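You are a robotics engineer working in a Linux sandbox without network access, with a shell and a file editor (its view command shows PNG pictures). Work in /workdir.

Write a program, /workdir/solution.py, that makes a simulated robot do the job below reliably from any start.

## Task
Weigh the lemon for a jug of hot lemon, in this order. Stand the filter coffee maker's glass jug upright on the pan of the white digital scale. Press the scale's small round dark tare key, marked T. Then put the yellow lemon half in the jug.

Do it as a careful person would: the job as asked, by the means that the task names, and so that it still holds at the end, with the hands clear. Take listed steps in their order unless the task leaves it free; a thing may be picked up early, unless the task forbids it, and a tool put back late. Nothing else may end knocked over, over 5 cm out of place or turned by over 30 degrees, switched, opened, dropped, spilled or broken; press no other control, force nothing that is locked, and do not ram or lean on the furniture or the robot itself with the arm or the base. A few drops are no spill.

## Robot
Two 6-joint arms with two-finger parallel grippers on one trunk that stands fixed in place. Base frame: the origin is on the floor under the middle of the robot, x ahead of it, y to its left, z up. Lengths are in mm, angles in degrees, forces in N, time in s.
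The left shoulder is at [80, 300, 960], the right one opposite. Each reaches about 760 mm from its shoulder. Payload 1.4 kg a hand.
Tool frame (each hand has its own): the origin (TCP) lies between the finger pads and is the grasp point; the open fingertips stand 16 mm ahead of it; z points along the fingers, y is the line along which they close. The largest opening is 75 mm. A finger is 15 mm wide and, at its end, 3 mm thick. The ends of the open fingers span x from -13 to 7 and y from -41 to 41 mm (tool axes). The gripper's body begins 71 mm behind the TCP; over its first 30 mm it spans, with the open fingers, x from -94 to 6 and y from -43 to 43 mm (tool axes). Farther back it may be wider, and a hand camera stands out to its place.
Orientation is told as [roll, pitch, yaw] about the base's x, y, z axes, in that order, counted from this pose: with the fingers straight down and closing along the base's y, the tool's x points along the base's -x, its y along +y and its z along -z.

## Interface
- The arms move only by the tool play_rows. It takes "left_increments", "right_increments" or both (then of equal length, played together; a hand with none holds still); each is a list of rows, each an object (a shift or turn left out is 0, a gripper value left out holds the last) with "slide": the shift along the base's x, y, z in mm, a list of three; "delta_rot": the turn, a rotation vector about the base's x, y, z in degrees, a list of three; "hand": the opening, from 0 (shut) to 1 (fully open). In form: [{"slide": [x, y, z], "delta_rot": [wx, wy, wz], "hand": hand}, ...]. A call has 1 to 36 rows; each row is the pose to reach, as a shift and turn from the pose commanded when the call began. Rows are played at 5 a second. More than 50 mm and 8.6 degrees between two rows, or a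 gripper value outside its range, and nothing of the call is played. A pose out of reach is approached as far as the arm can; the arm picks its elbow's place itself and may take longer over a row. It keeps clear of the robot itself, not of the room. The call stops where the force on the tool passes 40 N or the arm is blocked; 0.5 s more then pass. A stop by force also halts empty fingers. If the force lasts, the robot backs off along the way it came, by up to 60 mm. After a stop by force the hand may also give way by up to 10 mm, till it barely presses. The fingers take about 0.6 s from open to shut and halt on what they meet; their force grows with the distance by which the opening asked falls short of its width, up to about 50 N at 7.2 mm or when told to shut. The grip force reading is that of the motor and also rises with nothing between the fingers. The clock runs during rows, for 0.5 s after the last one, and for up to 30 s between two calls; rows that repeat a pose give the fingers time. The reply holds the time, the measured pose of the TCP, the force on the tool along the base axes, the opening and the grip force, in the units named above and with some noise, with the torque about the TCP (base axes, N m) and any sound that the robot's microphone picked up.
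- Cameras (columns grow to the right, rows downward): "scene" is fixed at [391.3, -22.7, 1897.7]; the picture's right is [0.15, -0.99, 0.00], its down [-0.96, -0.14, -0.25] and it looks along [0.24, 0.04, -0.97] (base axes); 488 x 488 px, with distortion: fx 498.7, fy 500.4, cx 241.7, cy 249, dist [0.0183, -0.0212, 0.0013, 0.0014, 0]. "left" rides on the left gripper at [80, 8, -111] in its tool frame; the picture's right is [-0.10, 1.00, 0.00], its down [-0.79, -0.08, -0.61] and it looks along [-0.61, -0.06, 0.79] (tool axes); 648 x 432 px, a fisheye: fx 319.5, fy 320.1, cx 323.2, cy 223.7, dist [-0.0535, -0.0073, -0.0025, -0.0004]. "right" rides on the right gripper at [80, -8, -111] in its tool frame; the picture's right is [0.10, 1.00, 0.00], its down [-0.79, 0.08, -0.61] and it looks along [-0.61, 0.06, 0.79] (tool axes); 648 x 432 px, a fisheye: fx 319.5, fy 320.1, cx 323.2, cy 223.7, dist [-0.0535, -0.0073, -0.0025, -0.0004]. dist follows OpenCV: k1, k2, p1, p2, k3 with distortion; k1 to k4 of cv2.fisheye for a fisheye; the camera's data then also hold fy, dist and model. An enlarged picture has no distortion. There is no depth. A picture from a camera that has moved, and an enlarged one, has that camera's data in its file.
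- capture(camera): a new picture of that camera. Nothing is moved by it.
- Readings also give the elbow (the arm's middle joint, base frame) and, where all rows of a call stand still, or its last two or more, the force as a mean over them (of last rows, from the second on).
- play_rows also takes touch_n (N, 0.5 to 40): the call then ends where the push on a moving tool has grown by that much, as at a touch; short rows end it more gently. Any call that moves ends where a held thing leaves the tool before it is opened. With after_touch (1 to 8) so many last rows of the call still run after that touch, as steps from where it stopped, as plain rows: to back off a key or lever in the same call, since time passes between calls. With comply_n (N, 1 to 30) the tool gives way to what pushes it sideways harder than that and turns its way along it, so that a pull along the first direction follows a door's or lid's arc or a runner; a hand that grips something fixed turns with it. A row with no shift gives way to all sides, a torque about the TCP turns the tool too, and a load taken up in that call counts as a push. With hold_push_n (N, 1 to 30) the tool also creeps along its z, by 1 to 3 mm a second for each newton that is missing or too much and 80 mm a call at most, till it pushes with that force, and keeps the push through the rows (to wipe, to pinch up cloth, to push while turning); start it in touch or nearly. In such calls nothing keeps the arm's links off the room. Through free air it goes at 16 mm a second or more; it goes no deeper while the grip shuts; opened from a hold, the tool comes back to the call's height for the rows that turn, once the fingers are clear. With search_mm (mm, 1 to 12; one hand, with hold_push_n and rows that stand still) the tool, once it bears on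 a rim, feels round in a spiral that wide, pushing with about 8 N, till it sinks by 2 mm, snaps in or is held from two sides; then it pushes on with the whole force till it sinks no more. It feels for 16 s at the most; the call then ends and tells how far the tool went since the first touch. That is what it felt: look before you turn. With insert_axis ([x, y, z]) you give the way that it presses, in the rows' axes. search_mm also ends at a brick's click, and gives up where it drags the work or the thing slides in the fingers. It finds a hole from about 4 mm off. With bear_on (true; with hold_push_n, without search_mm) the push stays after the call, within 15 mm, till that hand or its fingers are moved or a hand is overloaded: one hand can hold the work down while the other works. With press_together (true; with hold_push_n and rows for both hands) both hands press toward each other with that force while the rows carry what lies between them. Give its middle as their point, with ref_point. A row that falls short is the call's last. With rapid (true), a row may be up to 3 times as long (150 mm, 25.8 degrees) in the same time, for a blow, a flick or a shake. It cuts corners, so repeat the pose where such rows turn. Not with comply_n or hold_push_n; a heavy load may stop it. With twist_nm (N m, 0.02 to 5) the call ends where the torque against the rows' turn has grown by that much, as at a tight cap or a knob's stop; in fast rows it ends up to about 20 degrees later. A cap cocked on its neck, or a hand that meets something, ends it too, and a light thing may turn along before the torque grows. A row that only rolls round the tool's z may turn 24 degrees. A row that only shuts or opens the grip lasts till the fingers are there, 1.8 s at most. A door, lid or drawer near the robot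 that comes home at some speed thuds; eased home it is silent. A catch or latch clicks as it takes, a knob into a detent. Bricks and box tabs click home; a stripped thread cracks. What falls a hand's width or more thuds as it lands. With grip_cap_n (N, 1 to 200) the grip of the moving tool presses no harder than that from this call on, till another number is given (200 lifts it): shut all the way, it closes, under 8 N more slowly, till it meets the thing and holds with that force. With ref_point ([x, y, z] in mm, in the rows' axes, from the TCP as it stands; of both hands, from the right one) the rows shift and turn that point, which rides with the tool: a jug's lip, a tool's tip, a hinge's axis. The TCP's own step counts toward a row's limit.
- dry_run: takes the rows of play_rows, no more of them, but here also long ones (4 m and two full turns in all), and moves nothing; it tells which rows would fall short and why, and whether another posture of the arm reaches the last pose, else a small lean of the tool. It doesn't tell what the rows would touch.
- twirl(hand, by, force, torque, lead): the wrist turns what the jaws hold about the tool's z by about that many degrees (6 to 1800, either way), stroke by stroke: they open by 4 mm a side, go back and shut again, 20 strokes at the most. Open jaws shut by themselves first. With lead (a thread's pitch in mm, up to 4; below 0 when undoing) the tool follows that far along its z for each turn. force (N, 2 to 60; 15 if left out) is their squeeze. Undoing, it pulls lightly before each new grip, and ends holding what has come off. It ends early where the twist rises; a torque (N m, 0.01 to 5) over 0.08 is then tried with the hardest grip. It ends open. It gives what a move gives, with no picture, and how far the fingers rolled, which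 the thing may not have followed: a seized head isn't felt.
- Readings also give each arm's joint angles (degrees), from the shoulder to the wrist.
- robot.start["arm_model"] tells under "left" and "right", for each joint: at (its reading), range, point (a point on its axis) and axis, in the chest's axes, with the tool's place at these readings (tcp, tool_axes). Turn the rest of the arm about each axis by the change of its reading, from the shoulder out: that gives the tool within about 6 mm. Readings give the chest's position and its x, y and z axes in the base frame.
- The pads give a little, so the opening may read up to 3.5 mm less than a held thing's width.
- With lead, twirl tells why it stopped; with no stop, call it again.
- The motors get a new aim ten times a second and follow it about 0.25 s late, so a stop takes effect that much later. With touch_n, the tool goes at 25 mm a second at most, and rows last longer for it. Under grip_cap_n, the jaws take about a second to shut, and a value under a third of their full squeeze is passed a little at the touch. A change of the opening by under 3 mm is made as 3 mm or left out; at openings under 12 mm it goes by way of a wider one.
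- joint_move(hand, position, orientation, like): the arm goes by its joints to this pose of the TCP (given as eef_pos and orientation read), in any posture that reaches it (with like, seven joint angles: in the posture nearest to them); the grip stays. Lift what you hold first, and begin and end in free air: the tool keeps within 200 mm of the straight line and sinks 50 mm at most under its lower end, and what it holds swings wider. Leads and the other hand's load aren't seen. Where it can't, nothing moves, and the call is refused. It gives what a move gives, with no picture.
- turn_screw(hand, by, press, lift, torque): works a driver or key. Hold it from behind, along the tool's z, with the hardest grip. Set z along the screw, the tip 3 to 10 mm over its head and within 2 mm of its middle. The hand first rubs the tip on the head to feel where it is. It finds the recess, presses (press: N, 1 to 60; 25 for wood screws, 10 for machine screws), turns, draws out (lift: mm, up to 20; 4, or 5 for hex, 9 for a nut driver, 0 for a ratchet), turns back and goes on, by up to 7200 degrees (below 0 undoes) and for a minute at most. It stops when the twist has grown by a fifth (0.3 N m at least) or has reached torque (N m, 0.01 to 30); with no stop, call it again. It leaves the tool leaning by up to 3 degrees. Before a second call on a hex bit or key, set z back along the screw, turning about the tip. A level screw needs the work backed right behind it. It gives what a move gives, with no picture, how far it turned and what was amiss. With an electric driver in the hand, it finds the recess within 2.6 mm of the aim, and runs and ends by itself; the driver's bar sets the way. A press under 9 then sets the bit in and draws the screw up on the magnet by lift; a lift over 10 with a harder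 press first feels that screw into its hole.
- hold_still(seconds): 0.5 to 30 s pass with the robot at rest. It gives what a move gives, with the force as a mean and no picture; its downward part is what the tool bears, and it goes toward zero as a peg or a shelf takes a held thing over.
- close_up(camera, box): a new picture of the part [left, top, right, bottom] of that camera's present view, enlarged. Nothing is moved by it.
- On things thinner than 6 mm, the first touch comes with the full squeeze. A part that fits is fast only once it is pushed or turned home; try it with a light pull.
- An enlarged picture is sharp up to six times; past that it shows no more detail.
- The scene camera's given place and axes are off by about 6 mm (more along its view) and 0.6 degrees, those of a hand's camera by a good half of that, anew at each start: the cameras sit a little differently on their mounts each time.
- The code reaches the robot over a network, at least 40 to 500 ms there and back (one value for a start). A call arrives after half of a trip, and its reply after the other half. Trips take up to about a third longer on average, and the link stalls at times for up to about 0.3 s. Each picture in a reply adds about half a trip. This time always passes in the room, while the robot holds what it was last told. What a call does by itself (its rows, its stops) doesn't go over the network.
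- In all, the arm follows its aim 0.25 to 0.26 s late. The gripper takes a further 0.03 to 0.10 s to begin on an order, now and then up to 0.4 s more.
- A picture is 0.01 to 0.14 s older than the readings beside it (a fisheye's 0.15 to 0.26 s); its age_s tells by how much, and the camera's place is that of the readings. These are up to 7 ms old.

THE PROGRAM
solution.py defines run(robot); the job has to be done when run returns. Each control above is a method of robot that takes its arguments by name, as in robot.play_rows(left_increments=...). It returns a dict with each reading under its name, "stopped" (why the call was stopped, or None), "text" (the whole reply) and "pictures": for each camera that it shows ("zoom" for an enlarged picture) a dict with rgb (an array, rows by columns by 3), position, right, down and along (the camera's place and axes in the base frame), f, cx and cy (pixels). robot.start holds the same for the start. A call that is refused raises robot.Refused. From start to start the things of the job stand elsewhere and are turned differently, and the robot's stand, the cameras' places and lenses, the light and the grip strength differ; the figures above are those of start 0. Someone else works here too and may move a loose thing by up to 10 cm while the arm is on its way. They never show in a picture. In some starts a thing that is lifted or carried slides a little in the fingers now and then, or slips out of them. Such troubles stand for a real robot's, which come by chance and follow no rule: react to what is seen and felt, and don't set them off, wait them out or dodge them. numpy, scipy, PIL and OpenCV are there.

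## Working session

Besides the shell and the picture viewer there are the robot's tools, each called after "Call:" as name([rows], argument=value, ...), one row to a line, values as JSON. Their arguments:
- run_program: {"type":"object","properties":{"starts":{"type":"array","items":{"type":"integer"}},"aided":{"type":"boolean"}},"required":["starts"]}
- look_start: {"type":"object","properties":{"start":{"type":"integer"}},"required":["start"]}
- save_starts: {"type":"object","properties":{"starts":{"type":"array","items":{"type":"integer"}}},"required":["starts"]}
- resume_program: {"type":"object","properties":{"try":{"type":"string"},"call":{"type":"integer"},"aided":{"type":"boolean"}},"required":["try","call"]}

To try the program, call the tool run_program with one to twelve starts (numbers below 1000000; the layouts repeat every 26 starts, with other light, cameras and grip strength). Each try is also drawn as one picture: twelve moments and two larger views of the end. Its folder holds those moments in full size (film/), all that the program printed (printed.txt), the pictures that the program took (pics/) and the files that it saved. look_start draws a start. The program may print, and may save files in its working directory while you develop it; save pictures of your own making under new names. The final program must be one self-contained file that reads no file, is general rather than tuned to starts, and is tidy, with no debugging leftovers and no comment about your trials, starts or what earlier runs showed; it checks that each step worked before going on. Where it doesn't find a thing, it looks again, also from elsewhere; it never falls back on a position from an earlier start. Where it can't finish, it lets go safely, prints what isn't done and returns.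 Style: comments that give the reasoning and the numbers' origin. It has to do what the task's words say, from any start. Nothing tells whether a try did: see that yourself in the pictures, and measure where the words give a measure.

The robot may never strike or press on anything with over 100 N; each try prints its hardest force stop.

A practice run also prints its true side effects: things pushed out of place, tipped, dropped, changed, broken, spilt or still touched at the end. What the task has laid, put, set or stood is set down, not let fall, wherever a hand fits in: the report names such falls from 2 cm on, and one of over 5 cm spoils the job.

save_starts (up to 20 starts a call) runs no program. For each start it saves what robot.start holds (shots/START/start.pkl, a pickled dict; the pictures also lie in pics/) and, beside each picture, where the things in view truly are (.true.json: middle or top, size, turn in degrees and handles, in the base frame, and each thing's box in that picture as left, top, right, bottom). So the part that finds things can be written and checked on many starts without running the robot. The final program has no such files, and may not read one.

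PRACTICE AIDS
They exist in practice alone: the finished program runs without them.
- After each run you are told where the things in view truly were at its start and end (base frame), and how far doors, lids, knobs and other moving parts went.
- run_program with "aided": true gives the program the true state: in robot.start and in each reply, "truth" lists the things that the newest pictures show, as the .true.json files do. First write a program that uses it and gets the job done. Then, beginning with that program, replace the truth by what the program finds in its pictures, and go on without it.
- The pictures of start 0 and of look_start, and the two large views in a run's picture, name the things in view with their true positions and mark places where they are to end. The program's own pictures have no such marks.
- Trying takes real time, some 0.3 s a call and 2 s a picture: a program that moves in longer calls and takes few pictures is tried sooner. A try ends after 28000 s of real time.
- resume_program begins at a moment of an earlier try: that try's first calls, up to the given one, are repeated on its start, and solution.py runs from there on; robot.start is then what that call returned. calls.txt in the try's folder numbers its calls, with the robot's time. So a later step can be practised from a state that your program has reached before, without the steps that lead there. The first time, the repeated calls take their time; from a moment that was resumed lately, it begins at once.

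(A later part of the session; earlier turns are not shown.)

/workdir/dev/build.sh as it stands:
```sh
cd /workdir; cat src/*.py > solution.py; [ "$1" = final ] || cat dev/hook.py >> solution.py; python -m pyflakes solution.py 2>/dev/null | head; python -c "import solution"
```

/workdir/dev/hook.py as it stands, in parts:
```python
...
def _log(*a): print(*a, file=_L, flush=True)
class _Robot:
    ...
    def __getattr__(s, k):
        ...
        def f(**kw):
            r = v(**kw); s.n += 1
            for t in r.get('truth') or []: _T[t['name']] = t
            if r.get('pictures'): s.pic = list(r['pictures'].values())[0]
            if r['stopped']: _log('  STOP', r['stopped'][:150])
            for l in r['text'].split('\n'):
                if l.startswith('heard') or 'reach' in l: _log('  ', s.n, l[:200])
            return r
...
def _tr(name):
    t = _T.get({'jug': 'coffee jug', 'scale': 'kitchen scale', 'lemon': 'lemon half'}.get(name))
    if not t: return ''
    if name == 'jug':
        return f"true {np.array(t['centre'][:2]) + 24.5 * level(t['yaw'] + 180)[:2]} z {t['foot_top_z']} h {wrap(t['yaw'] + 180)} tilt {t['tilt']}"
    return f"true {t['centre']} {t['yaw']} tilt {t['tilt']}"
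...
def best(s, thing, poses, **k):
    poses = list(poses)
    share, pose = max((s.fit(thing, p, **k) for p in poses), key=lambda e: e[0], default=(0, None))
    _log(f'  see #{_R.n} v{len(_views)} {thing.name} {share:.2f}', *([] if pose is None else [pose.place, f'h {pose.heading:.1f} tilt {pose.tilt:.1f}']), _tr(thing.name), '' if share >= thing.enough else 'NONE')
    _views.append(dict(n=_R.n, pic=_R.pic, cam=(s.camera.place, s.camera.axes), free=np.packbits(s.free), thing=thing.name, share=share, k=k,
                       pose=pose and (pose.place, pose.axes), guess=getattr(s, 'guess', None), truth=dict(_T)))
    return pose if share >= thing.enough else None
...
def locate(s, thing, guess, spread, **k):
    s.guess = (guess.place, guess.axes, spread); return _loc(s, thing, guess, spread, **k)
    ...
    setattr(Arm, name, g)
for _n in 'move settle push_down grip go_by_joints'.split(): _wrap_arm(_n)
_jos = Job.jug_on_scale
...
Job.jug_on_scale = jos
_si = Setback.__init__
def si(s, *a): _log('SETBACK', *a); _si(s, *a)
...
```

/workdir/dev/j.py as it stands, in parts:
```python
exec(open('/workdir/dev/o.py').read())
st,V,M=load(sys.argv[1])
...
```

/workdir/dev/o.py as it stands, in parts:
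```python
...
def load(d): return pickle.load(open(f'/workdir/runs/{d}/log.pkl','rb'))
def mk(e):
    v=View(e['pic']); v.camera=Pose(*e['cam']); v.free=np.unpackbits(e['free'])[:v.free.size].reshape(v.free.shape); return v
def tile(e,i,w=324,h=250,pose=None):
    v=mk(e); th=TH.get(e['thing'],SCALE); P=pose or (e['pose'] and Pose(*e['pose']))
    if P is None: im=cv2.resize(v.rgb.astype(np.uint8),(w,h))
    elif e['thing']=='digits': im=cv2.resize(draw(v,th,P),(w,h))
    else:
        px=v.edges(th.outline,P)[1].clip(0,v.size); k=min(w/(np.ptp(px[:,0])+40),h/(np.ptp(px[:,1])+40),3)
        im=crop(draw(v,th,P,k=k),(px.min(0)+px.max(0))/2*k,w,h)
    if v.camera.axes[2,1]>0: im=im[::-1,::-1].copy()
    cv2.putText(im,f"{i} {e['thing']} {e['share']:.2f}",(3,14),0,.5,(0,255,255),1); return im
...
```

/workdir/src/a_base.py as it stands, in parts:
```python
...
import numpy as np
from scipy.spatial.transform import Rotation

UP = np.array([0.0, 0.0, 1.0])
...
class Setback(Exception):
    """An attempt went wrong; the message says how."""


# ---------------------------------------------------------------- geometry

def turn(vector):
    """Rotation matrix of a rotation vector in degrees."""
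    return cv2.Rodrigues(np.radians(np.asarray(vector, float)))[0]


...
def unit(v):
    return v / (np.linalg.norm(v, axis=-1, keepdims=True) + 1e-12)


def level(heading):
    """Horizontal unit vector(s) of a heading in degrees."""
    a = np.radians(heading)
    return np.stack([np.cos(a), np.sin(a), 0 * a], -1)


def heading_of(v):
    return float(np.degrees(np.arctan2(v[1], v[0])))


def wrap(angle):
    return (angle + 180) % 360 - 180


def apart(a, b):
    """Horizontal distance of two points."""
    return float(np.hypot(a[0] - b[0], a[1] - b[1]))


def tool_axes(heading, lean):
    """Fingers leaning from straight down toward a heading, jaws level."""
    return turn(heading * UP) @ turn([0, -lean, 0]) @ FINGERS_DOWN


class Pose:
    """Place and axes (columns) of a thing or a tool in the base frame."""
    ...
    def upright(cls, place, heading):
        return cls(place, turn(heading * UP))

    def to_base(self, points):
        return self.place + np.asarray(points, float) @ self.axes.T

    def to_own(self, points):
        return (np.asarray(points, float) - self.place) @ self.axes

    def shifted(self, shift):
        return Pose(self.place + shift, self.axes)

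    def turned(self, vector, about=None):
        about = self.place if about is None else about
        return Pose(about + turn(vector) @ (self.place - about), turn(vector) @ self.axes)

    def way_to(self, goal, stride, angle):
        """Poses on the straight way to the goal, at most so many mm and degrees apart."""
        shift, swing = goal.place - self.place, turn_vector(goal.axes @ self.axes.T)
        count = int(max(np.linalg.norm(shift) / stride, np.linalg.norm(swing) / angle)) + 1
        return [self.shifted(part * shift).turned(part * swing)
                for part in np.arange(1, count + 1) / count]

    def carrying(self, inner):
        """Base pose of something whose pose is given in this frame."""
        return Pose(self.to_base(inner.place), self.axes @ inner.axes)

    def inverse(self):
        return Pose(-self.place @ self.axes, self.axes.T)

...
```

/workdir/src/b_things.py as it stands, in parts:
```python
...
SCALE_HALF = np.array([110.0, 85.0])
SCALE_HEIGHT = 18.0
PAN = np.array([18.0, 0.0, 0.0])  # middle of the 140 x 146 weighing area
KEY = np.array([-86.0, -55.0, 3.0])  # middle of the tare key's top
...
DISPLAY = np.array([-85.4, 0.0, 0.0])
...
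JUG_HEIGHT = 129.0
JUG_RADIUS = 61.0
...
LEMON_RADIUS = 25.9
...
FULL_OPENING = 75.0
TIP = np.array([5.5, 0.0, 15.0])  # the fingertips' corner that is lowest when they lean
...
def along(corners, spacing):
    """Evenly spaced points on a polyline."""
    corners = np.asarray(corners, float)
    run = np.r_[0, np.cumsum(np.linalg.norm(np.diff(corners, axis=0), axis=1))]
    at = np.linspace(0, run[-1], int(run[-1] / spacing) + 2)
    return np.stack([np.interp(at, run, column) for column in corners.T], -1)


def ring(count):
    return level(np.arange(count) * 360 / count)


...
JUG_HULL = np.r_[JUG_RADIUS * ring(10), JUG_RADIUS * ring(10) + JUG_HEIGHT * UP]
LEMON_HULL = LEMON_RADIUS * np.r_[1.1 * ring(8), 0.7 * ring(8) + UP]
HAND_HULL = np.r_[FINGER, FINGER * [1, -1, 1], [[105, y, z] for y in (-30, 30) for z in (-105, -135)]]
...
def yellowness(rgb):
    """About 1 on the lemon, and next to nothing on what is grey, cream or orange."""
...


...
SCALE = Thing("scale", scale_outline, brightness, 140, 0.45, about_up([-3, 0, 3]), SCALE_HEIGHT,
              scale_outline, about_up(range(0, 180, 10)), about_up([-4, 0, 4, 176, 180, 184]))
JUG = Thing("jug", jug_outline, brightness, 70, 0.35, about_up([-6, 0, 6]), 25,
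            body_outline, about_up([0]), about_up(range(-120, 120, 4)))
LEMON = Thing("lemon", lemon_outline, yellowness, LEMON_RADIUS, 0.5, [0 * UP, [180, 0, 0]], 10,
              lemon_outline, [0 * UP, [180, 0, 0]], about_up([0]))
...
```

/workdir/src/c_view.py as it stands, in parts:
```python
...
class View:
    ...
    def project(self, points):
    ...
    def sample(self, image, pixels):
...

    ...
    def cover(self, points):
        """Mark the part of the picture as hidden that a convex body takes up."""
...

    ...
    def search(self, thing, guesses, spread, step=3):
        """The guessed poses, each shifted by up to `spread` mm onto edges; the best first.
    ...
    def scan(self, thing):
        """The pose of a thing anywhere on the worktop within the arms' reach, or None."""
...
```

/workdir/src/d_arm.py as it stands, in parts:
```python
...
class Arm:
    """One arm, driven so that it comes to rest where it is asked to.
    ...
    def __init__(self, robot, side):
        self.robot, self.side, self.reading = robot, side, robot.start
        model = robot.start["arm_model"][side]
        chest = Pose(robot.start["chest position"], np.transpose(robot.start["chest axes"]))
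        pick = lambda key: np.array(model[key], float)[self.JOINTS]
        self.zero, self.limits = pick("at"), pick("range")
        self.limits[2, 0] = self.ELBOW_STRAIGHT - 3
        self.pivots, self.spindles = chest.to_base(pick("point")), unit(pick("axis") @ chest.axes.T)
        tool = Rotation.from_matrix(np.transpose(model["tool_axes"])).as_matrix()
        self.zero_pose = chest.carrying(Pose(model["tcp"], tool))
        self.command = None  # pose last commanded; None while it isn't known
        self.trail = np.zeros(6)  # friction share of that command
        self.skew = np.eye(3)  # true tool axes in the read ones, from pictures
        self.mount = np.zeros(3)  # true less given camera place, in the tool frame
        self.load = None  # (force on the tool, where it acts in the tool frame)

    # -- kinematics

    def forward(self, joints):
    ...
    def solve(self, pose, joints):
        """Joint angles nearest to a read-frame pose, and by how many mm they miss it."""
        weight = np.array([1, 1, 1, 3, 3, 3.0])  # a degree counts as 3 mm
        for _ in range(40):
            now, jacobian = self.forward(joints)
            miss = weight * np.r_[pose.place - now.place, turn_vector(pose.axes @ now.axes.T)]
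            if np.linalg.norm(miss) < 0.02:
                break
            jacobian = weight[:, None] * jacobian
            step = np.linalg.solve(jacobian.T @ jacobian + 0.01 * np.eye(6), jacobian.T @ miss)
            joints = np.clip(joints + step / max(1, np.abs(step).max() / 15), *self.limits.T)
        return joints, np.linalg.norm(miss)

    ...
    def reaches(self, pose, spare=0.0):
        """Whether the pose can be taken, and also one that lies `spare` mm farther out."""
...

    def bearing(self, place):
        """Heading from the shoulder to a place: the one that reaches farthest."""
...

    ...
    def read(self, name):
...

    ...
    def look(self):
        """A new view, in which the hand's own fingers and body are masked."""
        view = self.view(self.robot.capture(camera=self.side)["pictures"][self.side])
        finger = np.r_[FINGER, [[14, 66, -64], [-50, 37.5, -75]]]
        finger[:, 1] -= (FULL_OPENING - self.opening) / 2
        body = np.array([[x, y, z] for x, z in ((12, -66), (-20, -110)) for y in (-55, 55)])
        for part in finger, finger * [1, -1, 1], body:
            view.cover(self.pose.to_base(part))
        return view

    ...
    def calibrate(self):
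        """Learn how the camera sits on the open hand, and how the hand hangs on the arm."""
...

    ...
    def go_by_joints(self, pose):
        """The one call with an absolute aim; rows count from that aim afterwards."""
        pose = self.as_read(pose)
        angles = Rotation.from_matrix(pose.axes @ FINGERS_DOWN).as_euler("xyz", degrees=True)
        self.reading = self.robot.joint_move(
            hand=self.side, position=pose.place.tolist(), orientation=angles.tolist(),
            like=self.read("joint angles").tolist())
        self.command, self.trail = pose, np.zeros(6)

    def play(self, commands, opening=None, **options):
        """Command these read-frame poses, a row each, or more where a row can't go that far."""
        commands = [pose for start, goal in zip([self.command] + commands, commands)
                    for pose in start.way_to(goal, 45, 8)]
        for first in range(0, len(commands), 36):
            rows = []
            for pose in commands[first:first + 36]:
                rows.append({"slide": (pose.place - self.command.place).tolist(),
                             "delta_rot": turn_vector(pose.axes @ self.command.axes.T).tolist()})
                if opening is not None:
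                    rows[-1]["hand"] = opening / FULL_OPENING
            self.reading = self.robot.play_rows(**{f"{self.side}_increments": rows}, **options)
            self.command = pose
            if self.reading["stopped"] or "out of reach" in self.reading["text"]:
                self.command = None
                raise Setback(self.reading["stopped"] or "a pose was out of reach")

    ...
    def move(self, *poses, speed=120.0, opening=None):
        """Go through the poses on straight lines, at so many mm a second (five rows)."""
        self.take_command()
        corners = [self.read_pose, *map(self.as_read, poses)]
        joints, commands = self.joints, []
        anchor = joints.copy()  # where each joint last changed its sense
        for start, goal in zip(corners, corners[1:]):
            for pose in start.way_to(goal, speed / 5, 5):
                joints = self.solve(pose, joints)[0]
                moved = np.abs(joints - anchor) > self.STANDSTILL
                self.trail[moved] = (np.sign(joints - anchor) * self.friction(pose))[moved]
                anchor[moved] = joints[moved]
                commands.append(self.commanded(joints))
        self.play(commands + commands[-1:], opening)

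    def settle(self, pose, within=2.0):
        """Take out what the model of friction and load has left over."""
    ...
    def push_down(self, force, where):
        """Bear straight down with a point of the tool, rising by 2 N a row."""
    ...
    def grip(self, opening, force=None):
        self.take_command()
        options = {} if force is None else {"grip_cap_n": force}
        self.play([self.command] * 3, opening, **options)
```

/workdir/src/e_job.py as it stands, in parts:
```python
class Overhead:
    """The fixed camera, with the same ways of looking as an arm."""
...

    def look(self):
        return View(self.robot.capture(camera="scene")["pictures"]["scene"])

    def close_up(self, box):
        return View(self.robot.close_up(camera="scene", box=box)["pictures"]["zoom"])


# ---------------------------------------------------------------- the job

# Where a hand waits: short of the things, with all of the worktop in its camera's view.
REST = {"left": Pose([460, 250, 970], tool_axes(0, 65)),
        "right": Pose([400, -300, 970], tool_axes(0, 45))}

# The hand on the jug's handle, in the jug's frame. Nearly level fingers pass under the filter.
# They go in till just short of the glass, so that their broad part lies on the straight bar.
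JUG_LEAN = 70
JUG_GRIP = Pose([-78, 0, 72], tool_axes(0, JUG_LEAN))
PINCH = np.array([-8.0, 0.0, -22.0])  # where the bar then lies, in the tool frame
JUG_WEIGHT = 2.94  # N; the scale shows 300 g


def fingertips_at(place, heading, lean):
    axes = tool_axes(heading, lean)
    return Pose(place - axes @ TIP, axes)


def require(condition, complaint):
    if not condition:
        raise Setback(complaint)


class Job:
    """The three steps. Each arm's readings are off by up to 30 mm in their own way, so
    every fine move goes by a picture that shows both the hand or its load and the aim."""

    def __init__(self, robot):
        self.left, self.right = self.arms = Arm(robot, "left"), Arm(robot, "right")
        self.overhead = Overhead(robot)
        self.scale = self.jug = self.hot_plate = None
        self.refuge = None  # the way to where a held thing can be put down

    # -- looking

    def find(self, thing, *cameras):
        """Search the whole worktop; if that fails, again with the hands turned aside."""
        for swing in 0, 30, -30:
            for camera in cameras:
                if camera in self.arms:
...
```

```bash
cd /workdir && grep -E '>>|TXT|grip' -A0 runs/018_start0/log.txt | cut -c1-330; grep -A3 TXT runs/018_start0/log.txt | head -20
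```

```text
TXT left hand would fall short: row 1 (row 1: the arm would meet the robot's body; short by 25.0 mm and 2.0 degrees; no clear posture reaches the last pose from here; it does with the tool turned by [-12.0, 19.0, -20.0] degrees about the base axes)
--
>> 12 -15 865 ['NN', 'yy', 'yy', 'yy', 'yy']
--
>> 12 -15 930 ['yy', 'yy', 'yy', 'yy', 'yy']
--
TXT left hand would fall short: row 1 (row 1: the arm would meet the robot's body; short by 100.0 mm and 4.0 degrees; no clear posture reaches the last pose from here; it does with the tool turned by [-12.0, 19.0, -20.0] degrees about the base axes)
--
>> 12 -45 865 ['Ny', 'Ny', 'Ny', 'yy', 'yy']
--
>> 12 -45 930 ['yy', 'yy', 'yy', 'yy', 'yy']
--
TXT left hand would fall short: row 1 (row 1: joint 3 at its end (1 is at the shoulder); short by 51.0 mm and 4.0 degrees; no clear posture reaches the last pose from here; it does with the tool turned by [-12.0, 19.0, -20.0] degrees about the base axes)
--
>> 12 10 865 ['NN', 'NN', 'yy', 'yy', 'yy']
--
>> 12 10 930 ['yN', 'yy', 'yy', 'yy', 'yy']
--
TXT left hand would fall short: row 1 (row 1: joint 3 at its end (1 is at the shoulder); short by 26.0 mm and 5.0 degrees; no clear posture reaches the last pose from here; it does with the tool turned by [-4.0, 3.0, -14.0] degrees about the base axes)
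--
>> -40 -15 865 ['NN', 'yN', 'yy', 'yy', 'yy']
--
>> -40 -15 930 ['yy', 'yy', 'yy', 'yy', 'yy']
--
TXT left hand would fall short: row 1 (row 1: joint 3 at its end (1 is at the shoulder); short by 80.0 mm and 12.0 degrees; no clear posture reaches the last pose from here; it does with the tool turned by [8.0, 21.0, -20.0] degrees about the base axes)
--
>> -40 -45 865 ['NN', 'NN', 'yy', 'yy', 'yy']
--
>> -40 -45 930 ['yN', 'yy', 'yy', 'yy', 'yy']
--
>> -40 10 865 ['yy', 'yy', 'yy', 'yy', 'yy']
--
>> -40 10 930 ['yy', 'yy', 'yy', 'yy', 'yy']
--
>> [ 559.9  -20.1 1004.8]
--
>> row [131.1 -91.8  -0. ] [ 578.7  -32.6 1009.1] ['left hand out of reach, approached as far as the arm can: row 1 (row 1: the arm is stretched; short by 18.0 mm and 0.0 degrees)']
>> row [ 0. -0. -0.] [ 577.1  -31.4 1005.3] []
>> row [-131.1   91.8    0. ] [446.3  58.2 994.3] []
--
l grip #78 t45.9 [673.9 236.3 911.6] h 10 0 F [-5.1  0.1  0.8] g 13.1 49.4
>> row [-0. -0. -8.] [674.9 236.1 910.8] []
>> row [0. 0. 0.] [674.3 236.1 906.7] []
>> row [0. 0. 0.] [674.3 236.1 906.7] []
>> row [0. 0. 8.] [673.8 236.5 906.4] []
>> row [0. 0. 0.] [673.9 236.3 906.5] []
>> row [ -0.  -0. -20.] [678.5 235.5 904.2] []
>> row [0. 0. 0.] [678.6 235.5 905.5] []
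>> row [0. 0. 0.] [678.6 235.5 905.5] []
>> row [ 0.  0. 20.] [674.1 236.7 897.9] []
>> row [0. 0. 0.] [673.8 236.3 897.6] []
TXT left hand would fall short: row 1 (row 1: the arm would meet the robot's body; short by 25.0 mm and 2.0 degrees; no clear posture reaches the last pose from here; it does with the tool turned by [-12.0, 19.0, -20.0] degrees about the base axes)
   3 every row is in reach
   4 every row is in reach
   5 every row is in reach
--
TXT left hand would fall short: row 1 (row 1: the arm would meet the robot's body; short by 100.0 mm and 4.0 degrees; no clear posture reaches the last pose from here; it does with the tool turned by [-12.0, 19.0, -20.0] degrees about the base axes)
   13 left hand would fall short: row 1 (row 1: the arm would meet the robot's body; short by 74.0 mm and 3.0 degrees; no clear posture reaches the last pose from here; it does with the tool turned by [-12.
   14 left hand would fall short: row 1 (row 1: the arm would meet the robot's body; short by 45.0 mm and 2.0 degrees; no clear posture reaches the last pose from here; it does with the tool turned by [-12.
   15 every row is in reach
--
TXT left hand would fall short: row 1 (row 1: joint 3 at its end (1 is at the shoulder); short by 51.0 mm and 4.0 degrees; no clear posture reaches the last pose from here; it does with the tool turned by [-12.0, 19.0, -20.0] degrees about the base axes)
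   23 left hand would fall short: row 1 (row 1: joint 3 at its end (1 is at the shoulder); short by 20.0 mm and 1.0 degrees; no clear posture reaches the last pose from here; it does with the tool turned by
   24 every row is in reach
   25 every row is in reach
--
TXT left hand would fall short: row 1 (row 1: joint 3 at its end (1 is at the shoulder); short by 26.0 mm and 5.0 degrees; no clear posture reaches the last pose from here; it does with the tool turned by [-4.0, 3.0, -14.0] degrees about the base axes)
   33 every row is in reach
   34 every row is in reach
   35 every row is in reach
--
```

```bash
cd /workdir && cp -r src dev/src_ctx4 && python - <<'E'
import re
p='src/a_base.py'; s=open(p).read()
s=s.replace("from scipy.spatial.transform import Rotation","from scipy.optimize import lsq_linear\nfrom scipy.spatial.transform import Rotation")
s=s.replace('''    """An attempt went wrong; the message says how."""
''','''    """An attempt went wrong; the message says how."""


def require(condition, complaint):
    if not condition:
        raise Setback(complaint)
''')
open(p,'w').write(s.rstrip('\n')+'\n\n')

p='src/d_arm.py'; s=open(p).read()
s=s.replace('''            jacobian = weight[:, None] * jacobian
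            step = np.linalg.solve(jacobian.T @ jacobian + 0.01 * np.eye(6), jacobian.T @ miss)
            joints = np.clip(joints + step / max(1, np.abs(step).max() / 15), *self.limits.T)
''','''            step = lsq_linear(weight[:, None] * jacobian, miss, self.limits.T - joints, "bvls").x
            joints = joints + step / max(1, np.abs(step).max() / 15)
''')
s=s.replace('''        self.command = None  # pose last commanded; None while it isn't known
''','''        self.command = self.read_pose  # the pose last commanded, from which rows count
''')
s=s.replace('''    def look(self):
        """A new view, in which the hand's own fingers and body are masked."""
        view = self.view(self.robot.capture(camera=self.side)["pictures"][self.side])
''','''    def capture(self):
        self.reading = self.robot.capture(camera=self.side)
        return self.view(self.reading["pictures"][self.side])

    def look(self):
        """A new view, in which the hand's own fingers and body are masked."""
        view = self.capture()
''')
s=s.replace('''        view = self.view(self.robot.capture(camera=self.side)["pictures"][self.side])
        fingers = view.locate(''','''        fingers = self.capture().locate(''')
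s=s.replace('''        """The one call with an absolute aim; rows count from that aim afterwards."""''','''        """The one call with an absolute aim, so the command is known exactly afterwards."""''')
s=s.replace('''        """Command these read-frame poses, a row each, or more where a row can't go that far."""''','''        """Command these read-frame poses, a row or more each. Tells whether all were played."""''')
s=s.replace('''                self.command = None
                raise Setback(self.reading["stopped"] or "a pose was out of reach")

    def take_command(self):
        """After an early end the command isn't known: set it to where the arm is."""
        if self.command is None:
            self.go_by_joints(self.pose)
''','''                self.command, self.trail = self.read_pose, np.zeros(6)  # as the robot then has it
                return False
        return True
''')
s=s.replace('''        self.take_command()
        corners =''','''        corners =''')
s=s.replace('''                joints = self.solve(pose, joints)[0]
                moved =''','''                joints, miss = self.solve(pose, joints)
                moved =''')
s=s.replace('''        self.play(commands + commands[-1:], opening)

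    def settle''','''        require(miss < 10, "a pose is out of reach")
        arrived = self.play(commands + commands[-1:], opening)
        require(arrived, self.reading["stopped"] or "the arm fell short")

    def settle''')
s=s.replace('''        self.take_command()
        options = {} if force is None else {"grip_cap_n": force}
        self.play([self.command] * 3, opening, **options)
''','''        options = {} if force is None else {"grip_cap_n": force}
        self.play([self.command] * 3, opening, **options)

    def lower(self):
        """Go down till what is held stands, which shows in the hand staying over its aim."""
        self.load, aim = None, self.pose
        while self.pose.place[2] - aim.place[2] < 5:
            aim = aim.shifted(-8 * UP)
            self.move(aim, speed=30)

    def release(self, opening=FULL_OPENING):
        """Open the hand, after taking the spring out of the arm so that it doesn't jump."""
        self.load, self.trail = None, np.zeros(6)
        self.play([self.read_pose])
        self.grip(opening)
''')
open(p,'w').write(s)

p='src/e_job.py'; s=open(p).read()
head=s[:s.index("# ---------------------------------------------------------------- the job")]
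open(p,'w').write(head+'''# ---------------------------------------------------------------- the job

# Where a hand waits: short of the things, with all of the worktop in its camera's view.
REST = {"left": Pose([460, 250, 970], tool_axes(0, 65)),
        "right": Pose([400, -300, 970], tool_axes(0, 45))}

# The hand on the jug's handle, in the jug's frame. Nearly level fingers pass under the filter.
# They go in till just short of the glass, so that their broad part lies on the straight bar.
JUG_LEAN = 70
JUG_GRIP = Pose([-78, 0, 72], tool_axes(0, JUG_LEAN))
PINCH = np.array([-8.0, 0.0, -22.0])  # where the bar then lies, in the tool frame
JUG_WEIGHT = 2.94  # N; the scale shows 300 g
JUG_MASS_CENTRE = np.array([-8.0, 0.0, 60.0])


def fingertips_at(place, heading, lean):
    axes = tool_axes(heading, lean)
    return Pose(place - axes @ TIP, axes)


def off_scale(place):
    """The horizontal way from the scale to a place given in its frame; none on the scale."""
    return np.r_[place[:2] - place[:2].clip(-SCALE_HALF, SCALE_HALF), 0]


class Job:
    """The three steps, each of which can be begun again after a setback.

    Each camera and arm places things up to 30 mm off in its own way. So every fine move
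    goes by a picture from the hand that makes it, and the scale and the jug are kept as
    the last camera saw them.
    """

    def __init__(self, robot):
        self.left, self.right = self.arms = Arm(robot, "left"), Arm(robot, "right")
        self.overhead = Overhead(robot)
        self.scale = self.jug = self.hot_plate = None
        self.stood = None  # the jug in the scale's frame, once it stands on the pan
        self.way_back = {}  # for an arm that holds something: the poses to where it can let go

    # -- looking

    def find(self, thing, cameras, last_seen=None):
        """Search the whole worktop; if that fails, again with the hands turned aside."""
        for swing in 0, 30, -30:
            for camera in cameras:
                if camera in self.arms:
                    camera.move(REST[camera.side].turned(swing * UP))
                view = camera.look()
                pose = last_seen and view.locate(thing, last_seen, 50, tilt=3.0) or view.scan(thing)
                if pose is not None:
                    return pose
        raise Setback(f"the {thing.name} can't be found")

    @staticmethod
    def sight(view, thing, guess, spread, tilt=1.0):
        pose = view.locate(thing, guess, spread, tilt=tilt)
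        require(pose is not None, f"the {thing.name} isn't seen where it should be")
        return pose

    def sight_scale(self, view, spread):
        view.cover(self.jug.to_base(JUG_HULL))
        self.scale = self.sight(view, SCALE, self.scale, spread)
        if self.stood is not None:
            self.jug = self.scale.carrying(self.stood)

    def jug_on_scale(self):
        return self.scale.inverse().carrying(self.jug)

    def enlarge(self, cameras, middle, radius):
        """From each camera in turn: a close view of a part of the scale, and the scale in it."""
        for camera in cameras:
            view = camera.look()
            view.cover(self.jug.to_base(JUG_HULL))
            scale = view.locate(SCALE, self.scale, 50, tilt=1.0)
            if scale is not None:
                around = view.project(scale.to_base(middle + radius * ring(8))).clip(0, view.size)
                yield camera.close_up([*around.min(0), *around.max(0)]), scale

    def digits_shown(self, *cameras):
        for view, scale in self.enlarge(cameras, DISPLAY, 45):
            digits = view.digits(scale)
            if digits is not None:
                return digits
        raise Setback("the display can't be read")

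    # -- common moves

    def get_ready(self):
        for arm in self.arms:
            arm.go_by_joints(REST[arm.side])
            arm.calibrate()

    def withdraw(self, arm):
        """Back out along the fingers, and go to rest."""
        rest = REST[arm.side]
        back = min(80, apart(arm.pose.place, rest.place) / 2)
        if back > 5:
            arm.move(arm.pose.shifted(-back * arm.pose.axes[:, 2]))
            arm.move(rest, opening=FULL_OPENING)
            arm.go_by_joints(rest)

    def let_go(self):
        """Put down what a hand still holds, and bring both to rest."""
        for arm in self.arms:
            if arm in self.way_back:
                if arm.opening > 8 and arm.read("grip_force") > 4:
                    arm.move(arm.pose, *self.way_back[arm])
                    arm.lower()
                arm.release()
                del self.way_back[arm]
            self.withdraw(arm)

    # -- the jug

    def stand_jug(self):
        self.scale = self.find(SCALE, [self.overhead, self.right, self.left])
        self.jug = self.find(JUG, [self.left, self.overhead, self.right], self.jug)
        if self.hot_plate is None:
            self.hot_plate = self.jug.place
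        for _ in range(8):
            arm, spot = self.plan_carry()
            self.withdraw(self.left if arm is self.right else self.right)
            self.take_jug(arm)
            self.carry_jug(arm, spot)
            arm.move(arm.pose.shifted(-50 * arm.pose.axes[:, 2]), speed=60)
            arm.move(self.jug.carrying(JUG_GRIP.shifted([-110, 0, 60])))
            view = arm.look()
            self.jug = self.sight(view, JUG, self.jug, 30, tilt=2.0)
            self.sight_scale(view, 30)
            seen = self.jug_on_scale()
            # The jug stands on a ring 104 across, and the pan is 140 wide.
            if apart(seen.place, PAN) < 15 and seen.tilt < 6:
                self.withdraw(arm)
                require(self.digits_shown(self.overhead, self.right) == 3,
                        "the scale doesn't show the jug's weight")
                self.stood = seen
                return
        raise Setback("the jug doesn't stand on the pan")

    def plan_carry(self):
        """The arm that takes the jug, and where it is to stand it in the scale's frame."""
        able = [arm for arm in self.arms if arm.reaches(self.jug.carrying(JUG_GRIP))]
        require(able, "the jug's handle is out of reach")
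        pan = self.scale.to_base(PAN)
        for arm in able:
            # From 25 degrees to the left on, the handle leaves the key and the display free.
            spot = Pose.upright(PAN, min(wrap(arm.bearing(pan) - self.scale.heading), -25))
            if arm.reaches(self.scale.carrying(spot).carrying(JUG_GRIP).shifted(25 * UP), spare=10):
                return arm, spot
        # The pan is too far for the arm at the handle: hand the jug over beside the scale.
        side = heading_of(self.scale.to_own(self.out_of_machine().place) - PAN)
        return able[0], Pose.upright(PAN + 200 * level(side) - SCALE_HEIGHT * UP, -25)

    def out_of_machine(self):
        """The jug drawn out by its handle: 150 mm bring it clear of the machine's foot."""
        return self.jug.shifted(-max(150 - apart(self.jug.place, self.hot_plate), 0)
                                * level(self.jug.heading))

    def take_jug(self, arm):
        for back, up, spread in (110, 50, 50), (55, 8, 15), (15, 0, 10):
            arm.move(self.jug.carrying(JUG_GRIP.shifted([-back, 0, up])), speed=60 + back / 2)
            self.jug = self.sight(arm.look(), JUG, self.jug, spread)
        arm.move(self.jug.carrying(JUG_GRIP), speed=40)
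        arm.settle(self.jug.carrying(JUG_GRIP))
        self.way_back[arm] = []
        arm.grip(0, force=200)
        require(8 < arm.opening < 22, "the fingers missed the jug's handle")  # it is 15 thick

    def look_in_hand(self, arm, held):
        """Find the held jug, which may have swung nose down or slid along its handle."""
        view, hand = arm.look(), arm.pose
        guesses = [hand.carrying(held.shifted(slid * -held.axes[:, 2]).turned([0, swung, 0], PINCH))
                   for slid in range(0, 46, 15) for swung in range(-12, 37, 6)]
        jug = view.best(JUG, view.search(JUG, guesses, 10)[:5], tilt=4.0, swivel=3.0)
        self.jug = jug or hand.carrying(held)
        require(jug is not None and arm.opening > 8, "the jug has left the hand")
        return view

    def carry_jug(self, arm, spot):
        """Carry the jug to a spot in the scale's frame, or a nearer one if it slides in the hand.

        It goes a finger's width over the surface, so that it can't fall far, and in short
        legs with a look after each.
        """
        held = arm.pose.inverse().carrying(self.jug)
        arm.load = -JUG_WEIGHT * UP, held.to_base(JUG_MASS_CENTRE)
        heading = self.scale.heading + spot.heading
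        in_machine = apart(self.jug.place, self.hot_plate) < 100
        # There the filter's holder is 20 mm over the rim, and the worktop 38 under the foot.
        lift, sink = (8, 15) if in_machine else (20, 0)
        out = self.out_of_machine().shifted(lift * UP)
        arm.move(arm.pose.shifted(lift * UP), speed=30)
        if in_machine:
            arm.move(out.carrying(held.inverse()), speed=70)
            arm.move(Pose.upright(out.place - sink * UP, heading).carrying(held.inverse()))

        def hand_for(place, height):
            """The hand's pose with the jug over a place, and its lowest point at a height."""
            standing = Pose.upright(np.r_[place[:2], height + sag], spot.heading)
            axes = tool_axes(self.scale.heading + spot.heading, JUG_LEAN)
            return Pose(self.scale.to_base(standing.to_base(pinched)) - axes @ PINCH, axes)

        for leg in range(20):
            view = self.look_in_hand(arm, held)
            if view.camera.place[2] - self.scale.place[2] > 35:  # else the scale is edge on
                self.sight_scale(view, 20 if leg else 50)
            seen, pinch = self.jug_on_scale(), arm.pose.to_base(PINCH)
            pinched = self.jug.to_own(pinch)
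            # Where the foot would be if the jug hung straight, and how much lower it reaches.
            here = self.scale.to_own(pinch) - turn(seen.heading * UP) @ pinched
            height = seen.to_base(JUG_HULL)[:, 2].min()
            sag = max(here[2] - height, 0)
            if pinched[2] - held.to_own(PINCH)[2] > 12 or seen.tilt > 16:
                # Lifted again, it would be squeezed out at the handle's top: keep it down.
                spot = self.refuge(here, seen.heading)
                arm.move(hand_for(spot.place, height - 12), speed=40)
                break
            far, gap = apart(here, spot.place), np.linalg.norm(off_scale(here))
            if far < 5 and height - spot.place[2] < 14:
                break
            # A jug that sinks on the way must not shove the scale by more than 35 mm.
            stride = np.clip(gap - JUG_RADIUS + 35, 35, 100) if gap > 0 else 100
            goal = here + (spot.place - here) * min(stride / far, 1)
            by_scale = min(gap, np.linalg.norm(off_scale(goal))) < JUG_RADIUS + 15
            wanted = (0 if by_scale else -SCALE_HEIGHT) + (14 if far > 40 else 8)
            rise_first = by_scale and gap > 0 and height < 7
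            arm.move(hand_for(here if rise_first else goal, wanted), speed=np.clip(far, 30, 90))
        else:
            raise Setback("the jug doesn't get to its place")
        arm.move(hand_for(spot.place, spot.place[2] - 8), speed=20)
        arm.grip(0, force=8)  # light enough to let it swing upright on its foot
        arm.load = None
        arm.move(hand_for(spot.place, spot.place[2] - sag - 6), speed=20)
        arm.release()
        del self.way_back[arm]
        self.jug = Pose.upright(self.scale.to_base(spot.place), self.scale.heading + spot.heading)

    @staticmethod
    def refuge(place, heading):
        """The nearest spot where the jug's whole foot bears, in the scale's frame."""
        away = off_scale(place)
        if not away.any():
            return Pose.upright(PAN, heading)
        clear = place + unit(away) * max(JUG_RADIUS + 25 - np.linalg.norm(away), 0)
        return Pose.upright(np.r_[clear[:2], -SCALE_HEIGHT], heading)

    # -- the tare key

    def press_tare(self):
        key = self.scale.to_base(KEY)
        able = [arm for arm in (self.right, self.left)
                if arm.reaches(fingertips_at(key, arm.bearing(key), 38), spare=15)]
        require(able, "the tare key is out of reach")
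        arm = able[0]

        def over_key(height):
            return fingertips_at(self.scale.to_base(KEY + height * UP), arm.bearing(key), 38)

        def aim(height, spread):
            arm.move(over_key(height), speed=40 + height, opening=0)
            self.sight_scale(arm.look(), spread)

        aim(70, 50)
        # A key may take from 2 to 40 N; no harder than it needs.
        for force in 7, 14, 25, 38:
            aim(20, 15)
            aim(5, 10)
            arm.settle(over_key(2), within=2.5)
            arm.push_down(force, TIP)
            arm.move(over_key(40), speed=60)
            if self.digits_shown(arm, self.overhead) == 1:
                return self.withdraw(arm)
        raise Setback("the display doesn't go to zero")

    # -- the lemon

    def add_lemon(self):
        if not self.lemon_in_jug():
            lemon = self.find(LEMON, [self.right, self.overhead, self.left])
            arm = self.right
            self.drop_lemon(arm, self.take_lemon(arm, lemon))
            self.withdraw(arm)
            require(self.lemon_in_jug(), "the lemon isn't seen in the jug")
        require(self.digits_shown(self.overhead, self.right) == 2,
                "the scale doesn't show the lemon's weight")

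    def lemon_in_jug(self):
        """Whether there is yellow on the jug's floor, seen from above."""
        floor = self.stood.to_base(np.multiply.outer(np.sqrt(np.arange(30) / 30) * 50, ring(30)) + 15 * UP)
        for view, scale in self.enlarge([self.overhead], self.stood.place, 100):
            yellow = view.sample(yellowness(view.rgb), view.project(scale.to_base(floor)))
            return np.mean(yellow > 0.4) > 0.04
        return False

    def room_for(self, hand):
        """How far the open hand keeps from the scale and the jug."""
        parts = hand.to_base(HAND_HULL)
        on_scale, on_jug = self.scale.to_own(parts), self.jug.to_own(parts)
        outside = (np.c_[np.abs(on_scale[:, :2]) - SCALE_HALF, on_scale[:, 2]],
                   np.c_[np.hypot(*on_jug.T[:2]) - JUG_RADIUS, on_jug[:, 2] - JUG_HEIGHT])
        return min(np.linalg.norm(each.clip(0), axis=1).min() for each in outside)

    def lemon_grip(self, arm, lemon):
        """The hand around the lemon's widest part, its fingertips on the worktop.

        Fingers that pinch the dome anywhere else squeeze it out. Past a lean of 45 degrees
        the camera would touch the worktop.
        """
        dome_up = lemon.tilt < 90
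        foot, ahead = (lemon.place, 1) if dome_up else (lemon.place - LEMON_RADIUS * UP, 6)
        options = []
        for swing in range(-60, 61, 10):
            heading = arm.bearing(foot) + swing
            for lean in 35, 40, 45:
                hand = fingertips_at(foot + ahead * level(heading), heading, lean)
                if arm.reaches(hand.shifted(20 * UP)):
                    options.append((min(self.room_for(hand), 12) - abs(swing) / 15, hand))
                    break
        require(options, "the lemon is out of reach")
        return max(options, key=lambda each: each[0])[1]

    def take_lemon(self, arm, lemon):
        """Grip and lift the lemon; gives its pose in the tool frame."""
        hand = self.lemon_grip(arm, lemon)
        back = -level(heading_of(hand.axes[:, 2]))
        arm.move(hand.shifted(85 * UP + 60 * back))
        lemon = self.sight(arm.look(), LEMON, lemon, 45)
        hand = self.lemon_grip(arm, lemon)
        for offset in 38 * UP + 10 * back, 4 * UP, 3 * UP, 3 * UP:
            arm.move(hand.shifted(offset), speed=60)
            arm.settle(hand.shifted(offset), within=3)
            seen = self.sight(arm.look(), LEMON, lemon, 15)
            # The open fingers have 11 mm to spare on each side.
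            require(apart(seen.place, lemon.place) < 11, "the lemon has been moved")
            hand, lemon = hand.shifted(seen.place - lemon.place), seen
            if apart(hand.place, arm.pose.place) < 2.5 and arm.pose.place[2] - hand.place[2] < 7:
                break
        arm.move(hand, speed=20)
        arm.push_down(1.5, TIP)
        self.way_back[arm] = [hand.shifted(10 * UP)]
        arm.grip(0, force=12)
        require(40 < arm.opening < 56, "the fingers missed the lemon")  # it is 52 across
        held = arm.pose.inverse().carrying(lemon)
        arm.move(hand.shifted(25 * UP + 8 * back), speed=40)
        require(arm.opening > 38, "the lemon slipped out")
        return held

    def in_mouth(self, arm, height):
        """The hand with its fingertips so far over the rim, its camera clear of the handle."""
        mouth = self.jug.to_base(JUG_HEIGHT * UP)
        aside = wrap(arm.bearing(mouth) - self.jug.heading)
        heading = self.jug.heading + np.copysign(max(abs(aside), 45), aside)
        for lean in range(45, 71, 5):
            if arm.reaches(fingertips_at(mouth + 45 * UP, heading, lean), spare=20):
                return fingertips_at(mouth + height * UP, heading, lean)
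        raise Setback("the jug's mouth is out of reach")

    def drop_lemon(self, arm, held):
        """Let the lemon go just inside the jug's mouth; the hand doesn't fit in farther."""
        above = self.in_mouth(arm, 35)
        # It rises over the worktop beside the jug: 125 mm clear the glass and the hand.
        side = level(heading_of(arm.pose.place - above.place))
        beside = above.shifted(125 * side)
        low = Pose(np.r_[beside.place[:2], arm.pose.place[2] + 25], arm.pose.axes)
        self.way_back[arm][:0] = [beside, low]
        arm.move(low, beside, above)
        for height, spread in (18, 25), (8, 10):
            view = arm.look()
            view.cover(arm.pose.carrying(held).to_base(LEMON_HULL))
            self.jug = self.sight(view, JUG, self.jug, spread)
            arm.move(self.in_mouth(arm, height), speed=50)
        arm.settle(self.in_mouth(arm, 8), within=4)
        self.way_back[arm][:0] = [above]
        arm.move(self.in_mouth(arm, -15), speed=30)
        del self.way_back[arm]
        arm.grip(60)
        arm.move(self.in_mouth(arm, 30), speed=50)


def run(robot):
    job = Job(robot)
    steps = {"getting ready": job.get_ready,
             "standing the jug on the scale": job.stand_jug,
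             "pressing the tare key": job.press_tare,
             "putting the lemon in the jug": job.add_lemon}

    def succeeds(action, name):
        try:
            action()
            return True
        except (Setback, robot.Refused) as trouble:
            print(f"Setback in {name}: {trouble}")
            return False

    for done, (name, step) in enumerate(steps.items()):
        for _ in range(8):
            if succeeds(step, name):
                break
            any(succeeds(job.let_go, "letting go") for _ in range(3))
        else:
            print("Not done:", ", ".join(list(steps)[done:]))
            return
    print("Done: the jug stands on the tared scale, with the lemon in it.")
''')
p='dev/hook.py'; s=open(p).read()
s=s.replace("'move settle push_down grip go_by_joints'","'move settle push_down grip go_by_joints'")
s=s.replace("if l.startswith('heard') or 'reach' in l","if l.startswith('heard') or 'out of reach' in l")
s=s.replace("_si = Setback.__init__","""_lij = Job.lemon_in_jug
def lij(s):
    r = _lij(s); _log('  INJUG', r, _R.n, _tr('lemon'))
    _views.append(dict(n=_R.n, pic=_R.pic, cam=(np.zeros(3), np.eye(3)), free=None, thing='injug', share=float(r), pose=None, truth=dict(_T), scale=(s.scale.place, s.scale.axes), stood=(s.stood.place, s.stood.axes))); return r
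Job.lemon_in_jug = lij
_rf = Job.refuge
def rf(*a):
    p = _rf(*a); _log('REFUGE', a[0], p.place); return p
Job.refuge = staticmethod(rf)
_si = Setback.__init__""")
open(p,'w').write(s)
p='dev/o.py'; s=open(p).read()
s=s.replace("v.free=np.unpackbits(e['free'])[:v.free.size].reshape(v.free.shape); return v","v.free=v.free if e['free'] is None else np.unpackbits(e['free'])[:v.free.size].reshape(v.free.shape); return v")
s=s.replace("if v.camera.axes[2,1]>0:","if v.camera.axes[2,1]>0 and P is not None:")
open(p,'w').write(s)
E
sh dev/build.sh; cat dev/p.py | head -40
cat > dev/lay.py <<'E'
exec(open('/workdir/dev/p.py').read())
import json,glob,time
class R: pass
for k in range(26):
    st=pickle.load(open(f'/workdir/shots/{k}/start.pkl','rb'))
    T={t['name']:t for t in json.load(open(glob.glob(f'/workdir/shots/{k}/pics/*scene*.true.json')[0]))['things']}
    r=R(); r.start=st; j=Job(r)
    t=T['coffee jug']; h=wrap(t['yaw']+180); j.jug=Pose.upright(np.r_[np.array(t['centre'][:2])+24.5*level(h)[:2],828],h); j.hot_plate=j.jug.place
    j.scale=Pose.upright(np.r_[T['kitchen scale']['centre'][:2],808],0)
    t0=time.time(); arm,spot=j.plan_carry(); t1=time.time()-t0
    out=j.out_of_machine().place; goal=j.scale.to_base(spot.place)
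    m=T['filter coffee maker']; M=Pose.upright(m['centre'],m['yaw'])
    P=M.to_own(along([out,goal],5))[:,:2]; d=np.linalg.norm((np.abs(P)-np.array(m['size'][:2])/2).clip(0),axis=1)
    l=np.array(T['lemon half']['centre']); L=Pose.upright(np.r_[l[:2],790],0)
    j.jug=j.scale.carrying(Pose.upright(PAN,spot.heading)); t0=time.time()
    hand=j.lemon_grip(j.right,L); t2=time.time()-t0; back=-level(heading_of(hand.axes[:,2]))
    room=min(j.room_for(p) for p in REST['right'].way_to(hand.shifted(85*UP+60*back),10,5))
    ab=j.in_mouth(j.right,35)
    print(k,'edge',j.hot_plate[0].round()-271,'scale',j.scale.place[:2],'hand-over' if spot.place[2]<0 else '','machine',d[0].round(),d.min().round(),'lemon',l[:2],'rad',round(apart(l,j.right.pivots[0])),'from pan',round(apart(l,j.jug.place)),'room',round(j.room_for(hand)),round(room),'mouth lean',round(180-ab.tilt),f'{t1:.2f} {t2:.2f}')
E
python dev/lay.py
```

```text
import pickle,sys,time
for f in 'a_base b_things c_view d_arm'.split(): exec(compile(open(f'/workdir/src/{f}.py').read(),f,'exec'))
np.set_printoptions(precision=1,suppress=True,linewidth=200)
S=[3,6,8,12,13,16,18,19,20,22,25,27]
class Rb: pass
def data(s):
    st,log,mv=pickle.load(open(f'/workdir/runs/010_start{s}/log.pkl','rb')); return st,{t:(side,r,p) for t,side,r,p in log},{t['name']:t for t in st['truth']}
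def arm(st,side,r):
    rb=Rb(); rb.start=st; a=Arm(rb,side); a.reading=r; return a
def draw(v,outline,pose,im=None,col=(255,0,0),k=1):
    if im is None: im=cv2.resize((255*(v.rgb/255)**.75).astype(np.uint8),None,fx=k,fy=k,interpolation=cv2.INTER_CUBIC)
    for u in v.edges(getattr(outline,'outline',outline),pose)[1]: cv2.circle(im,tuple(int(round(x)) for x in (u+.5)*k-.5),1,col,-1)
    return im
def crop(im,c,w,h): return cv2.getRectSubPix(im,(w,h),(float(round(c[0])),float(round(c[1]))))
def mont(ims,cols,out='/workdir/dev/a.png'):
    ims=list(ims)
    while len(ims)%cols: ims.append(ims[0]*0)
    cv2.imwrite(out,np.vstack([np.hstack(ims[r:r+cols]) for r in range(0,len(ims),cols)])[:,:,::-1])
def use(a,L,tag):
    a.reading=L[tag][1]; a.robot.capture=lambda camera:{'pictures':{camera:L[tag][2]}}; return a
def truth(T):
    sc=Pose.upright(np.array(T['kitchen scale']['centre'])+9*UP,T['kitchen scale']['yaw']+90)
    h=T['coffee jug']['yaw']+180; ax=np.array(T['coffee jug']['handles'][0])+103*level(h); ax[2]=828
    return sc,Pose.upright(ax,h),Pose.upright(np.array(T['lemon half']['centre'])-13*UP,0)Traceback (most recent call last):
  File "/workdir/dev/lay.py", line 7, in <module>
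    r=R(); r.start=st; j=Job(r)
                         ^^^
NameError: name 'Job' is not defined
```

```bash
cd /workdir && sed -i "s/'a_base b_things c_view d_arm'/'a_base b_things c_view d_arm e_job'/" dev/p.py && python dev/lay.py
```

```text
0 edge 493.0 scale [660. -48.]  machine 66.0 66.0 lemon [ 717. -300.] rad 657 from pan 255 room 113 143 mouth lean 60 0.02 0.44
1 edge 493.0 scale [ 588. -100.]  machine 66.0 66.0 lemon [ 563. -288.] rad 503 from pan 193 room 56 92 mouth lean 45 0.02 0.02
2 edge 493.0 scale [ 660. -147.]  machine 66.0 66.0 lemon [ 644. -383.] rad 590 from pan 238 room 95 121 mouth lean 55 0.02 0.07
3 edge 443.0 scale [ 610. -190.]  machine 66.0 66.0 lemon [ 710. -395.] rad 657 from pan 221 room 62 71 mouth lean 45 0.02 0.44
4 edge 493.0 scale [660. -61.]  machine 66.0 66.0 lemon [ 692. -211.] rad 638 from pan 151 room 24 65 mouth lean 60 0.02 0.34
5 edge 493.0 scale [ 660. -208.]  machine 66.0 66.0 lemon [ 669. -362.] rad 612 from pan 154 room 24 63 mouth lean 50 0.02 0.18Traceback (most recent call last):
  File "/workdir/dev/lay.py", line 12, in <module>
    m=T['filter coffee maker']; M=Pose.upright(m['centre'],m['yaw'])
      ~^^^^^^^^^^^^^^^^^^^^^^^
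KeyError: 'filter coffee maker'
```

```bash
cd /workdir && python - <<'E'
p='dev/lay.py'; s=open(p).read()
s=s.replace("T={t['name']:t for t in json.load(open(glob.glob(f'/workdir/shots/{k}/pics/*scene*.true.json')[0]))['things']}","T={t['name']:t for f in glob.glob(f'/workdir/shots/{k}/pics/*.true.json') for t in json.load(open(f))['things']}")
s=s.replace("m=T['filter coffee maker'];","m=T.get('filter coffee maker',dict(centre=j.hot_plate+[25,-40,0],yaw=-148,size=[150,255]));")
open(p,'w').write(s)
E
python dev/lay.py | tail -20
```

```text
6 edge 543.0 scale [ 680. -100.]  machine 66.0 66.0 lemon [ 603. -258.] rad 545 from pan 184 room 31 81 mouth lean 60 0.02 0.02
7 edge 493.0 scale [ 627. -150.]  machine 66.0 66.0 lemon [ 654. -458.] rad 615 from pan 308 room 157 144 mouth lean 50 0.02 0.18
8 edge 443.0 scale [ 660. -100.]  machine 66.0 66.0 lemon [ 548. -249.] rad 491 from pan 198 room 25 97 mouth lean 55 0.02 0.02
9 edge 493.0 scale [ 660. -169.]  machine 66.0 66.0 lemon [ 672. -377.] rad 617 from pan 208 room 70 101 mouth lean 55 0.02 0.18
10 edge 493.0 scale [ 660. -156.]  machine 66.0 66.0 lemon [ 694. -329.] rad 635 from pan 174 room 39 76 mouth lean 55 0.02 0.31
11 edge 493.0 scale [ 599. -100.]  machine 66.0 66.0 lemon [ 626. -358.] rad 569 from pan 258 room 117 143 mouth lean 45 0.02 0.02
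12 edge 443.0 scale [610. -42.]  machine 66.0 66.0 lemon [ 711. -194.] rad 660 from pan 173 room 27 57 mouth lean 50 0.02 0.44
13 edge 493.0 scale [ 660. -129.]  machine 66.0 66.0 lemon [ 643. -416.] rad 594 from pan 289 room 143 150 mouth lean 55 0.02 0.09
14 edge 493.0 scale [ 660. -176.]  machine 66.0 66.0 lemon [ 680. -377.] rad 625 from pan 201 room 64 96 mouth lean 55 0.02 0.26
15 edge 543.0 scale [ 676. -100.]  machine 66.0 66.0 lemon [ 648. -387.] rad 594 from pan 291 room 144 161 mouth lean 60 0.02 0.09
16 edge 493.0 scale [ 660. -252.] hand-over machine 66.0 66.0 lemon [ 548. -414.] rad 501 from pan 208 room 32 87 mouth lean 50 0.03 0.02
17 edge 493.0 scale [ 660. -235.] hand-over machine 66.0 66.0 lemon [ 661. -430.] rad 615 from pan 196 room 57 88 mouth lean 50 0.03 0.18
18 edge 493.0 scale [ 660. -312.] hand-over machine 66.0 66.0 lemon [ 700. -477.] rad 664 from pan 166 room 29 53 mouth lean 55 0.03 0.45
19 edge 493.0 scale [ 596. -100.]  machine 66.0 66.0 lemon [ 721. -284.] rad 661 from pan 213 room 50 69 mouth lean 45 0.02 0.45
20 edge 493.0 scale [ 660. -302.] hand-over machine 66.0 66.0 lemon [ 560. -447.] rad 521 from pan 187 room 14 75 mouth lean 55 0.03 0.02
21 edge 493.0 scale [ 614. -100.]  machine 66.0 66.0 lemon [ 550. -253.] rad 492 from pan 174 room 26 76 mouth lean 50 0.02 0.02
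22 edge 543.0 scale [ 710. -173.] hand-over machine 66.0 66.0 lemon [ 707. -328.] rad 648 from pan 156 room 25 72 mouth lean 65 0.03 0.37
23 edge 443.0 scale [610. -51.]  machine 66.0 66.0 lemon [ 703. -306.] rad 643 from pan 266 room 117 139 mouth lean 50 0.02 0.37
24 edge 493.0 scale [ 617. -100.]  machine 66.0 66.0 lemon [ 551. -233.] rad 495 from pan 157 room 14 96 mouth lean 50 0.02 0.02
25 edge 543.0 scale [ 710. -241.] hand-over machine 66.0 66.0 lemon [ 700. -385.] rad 646 from pan 147 room 13 62 mouth lean 65 0.03 0.37
```

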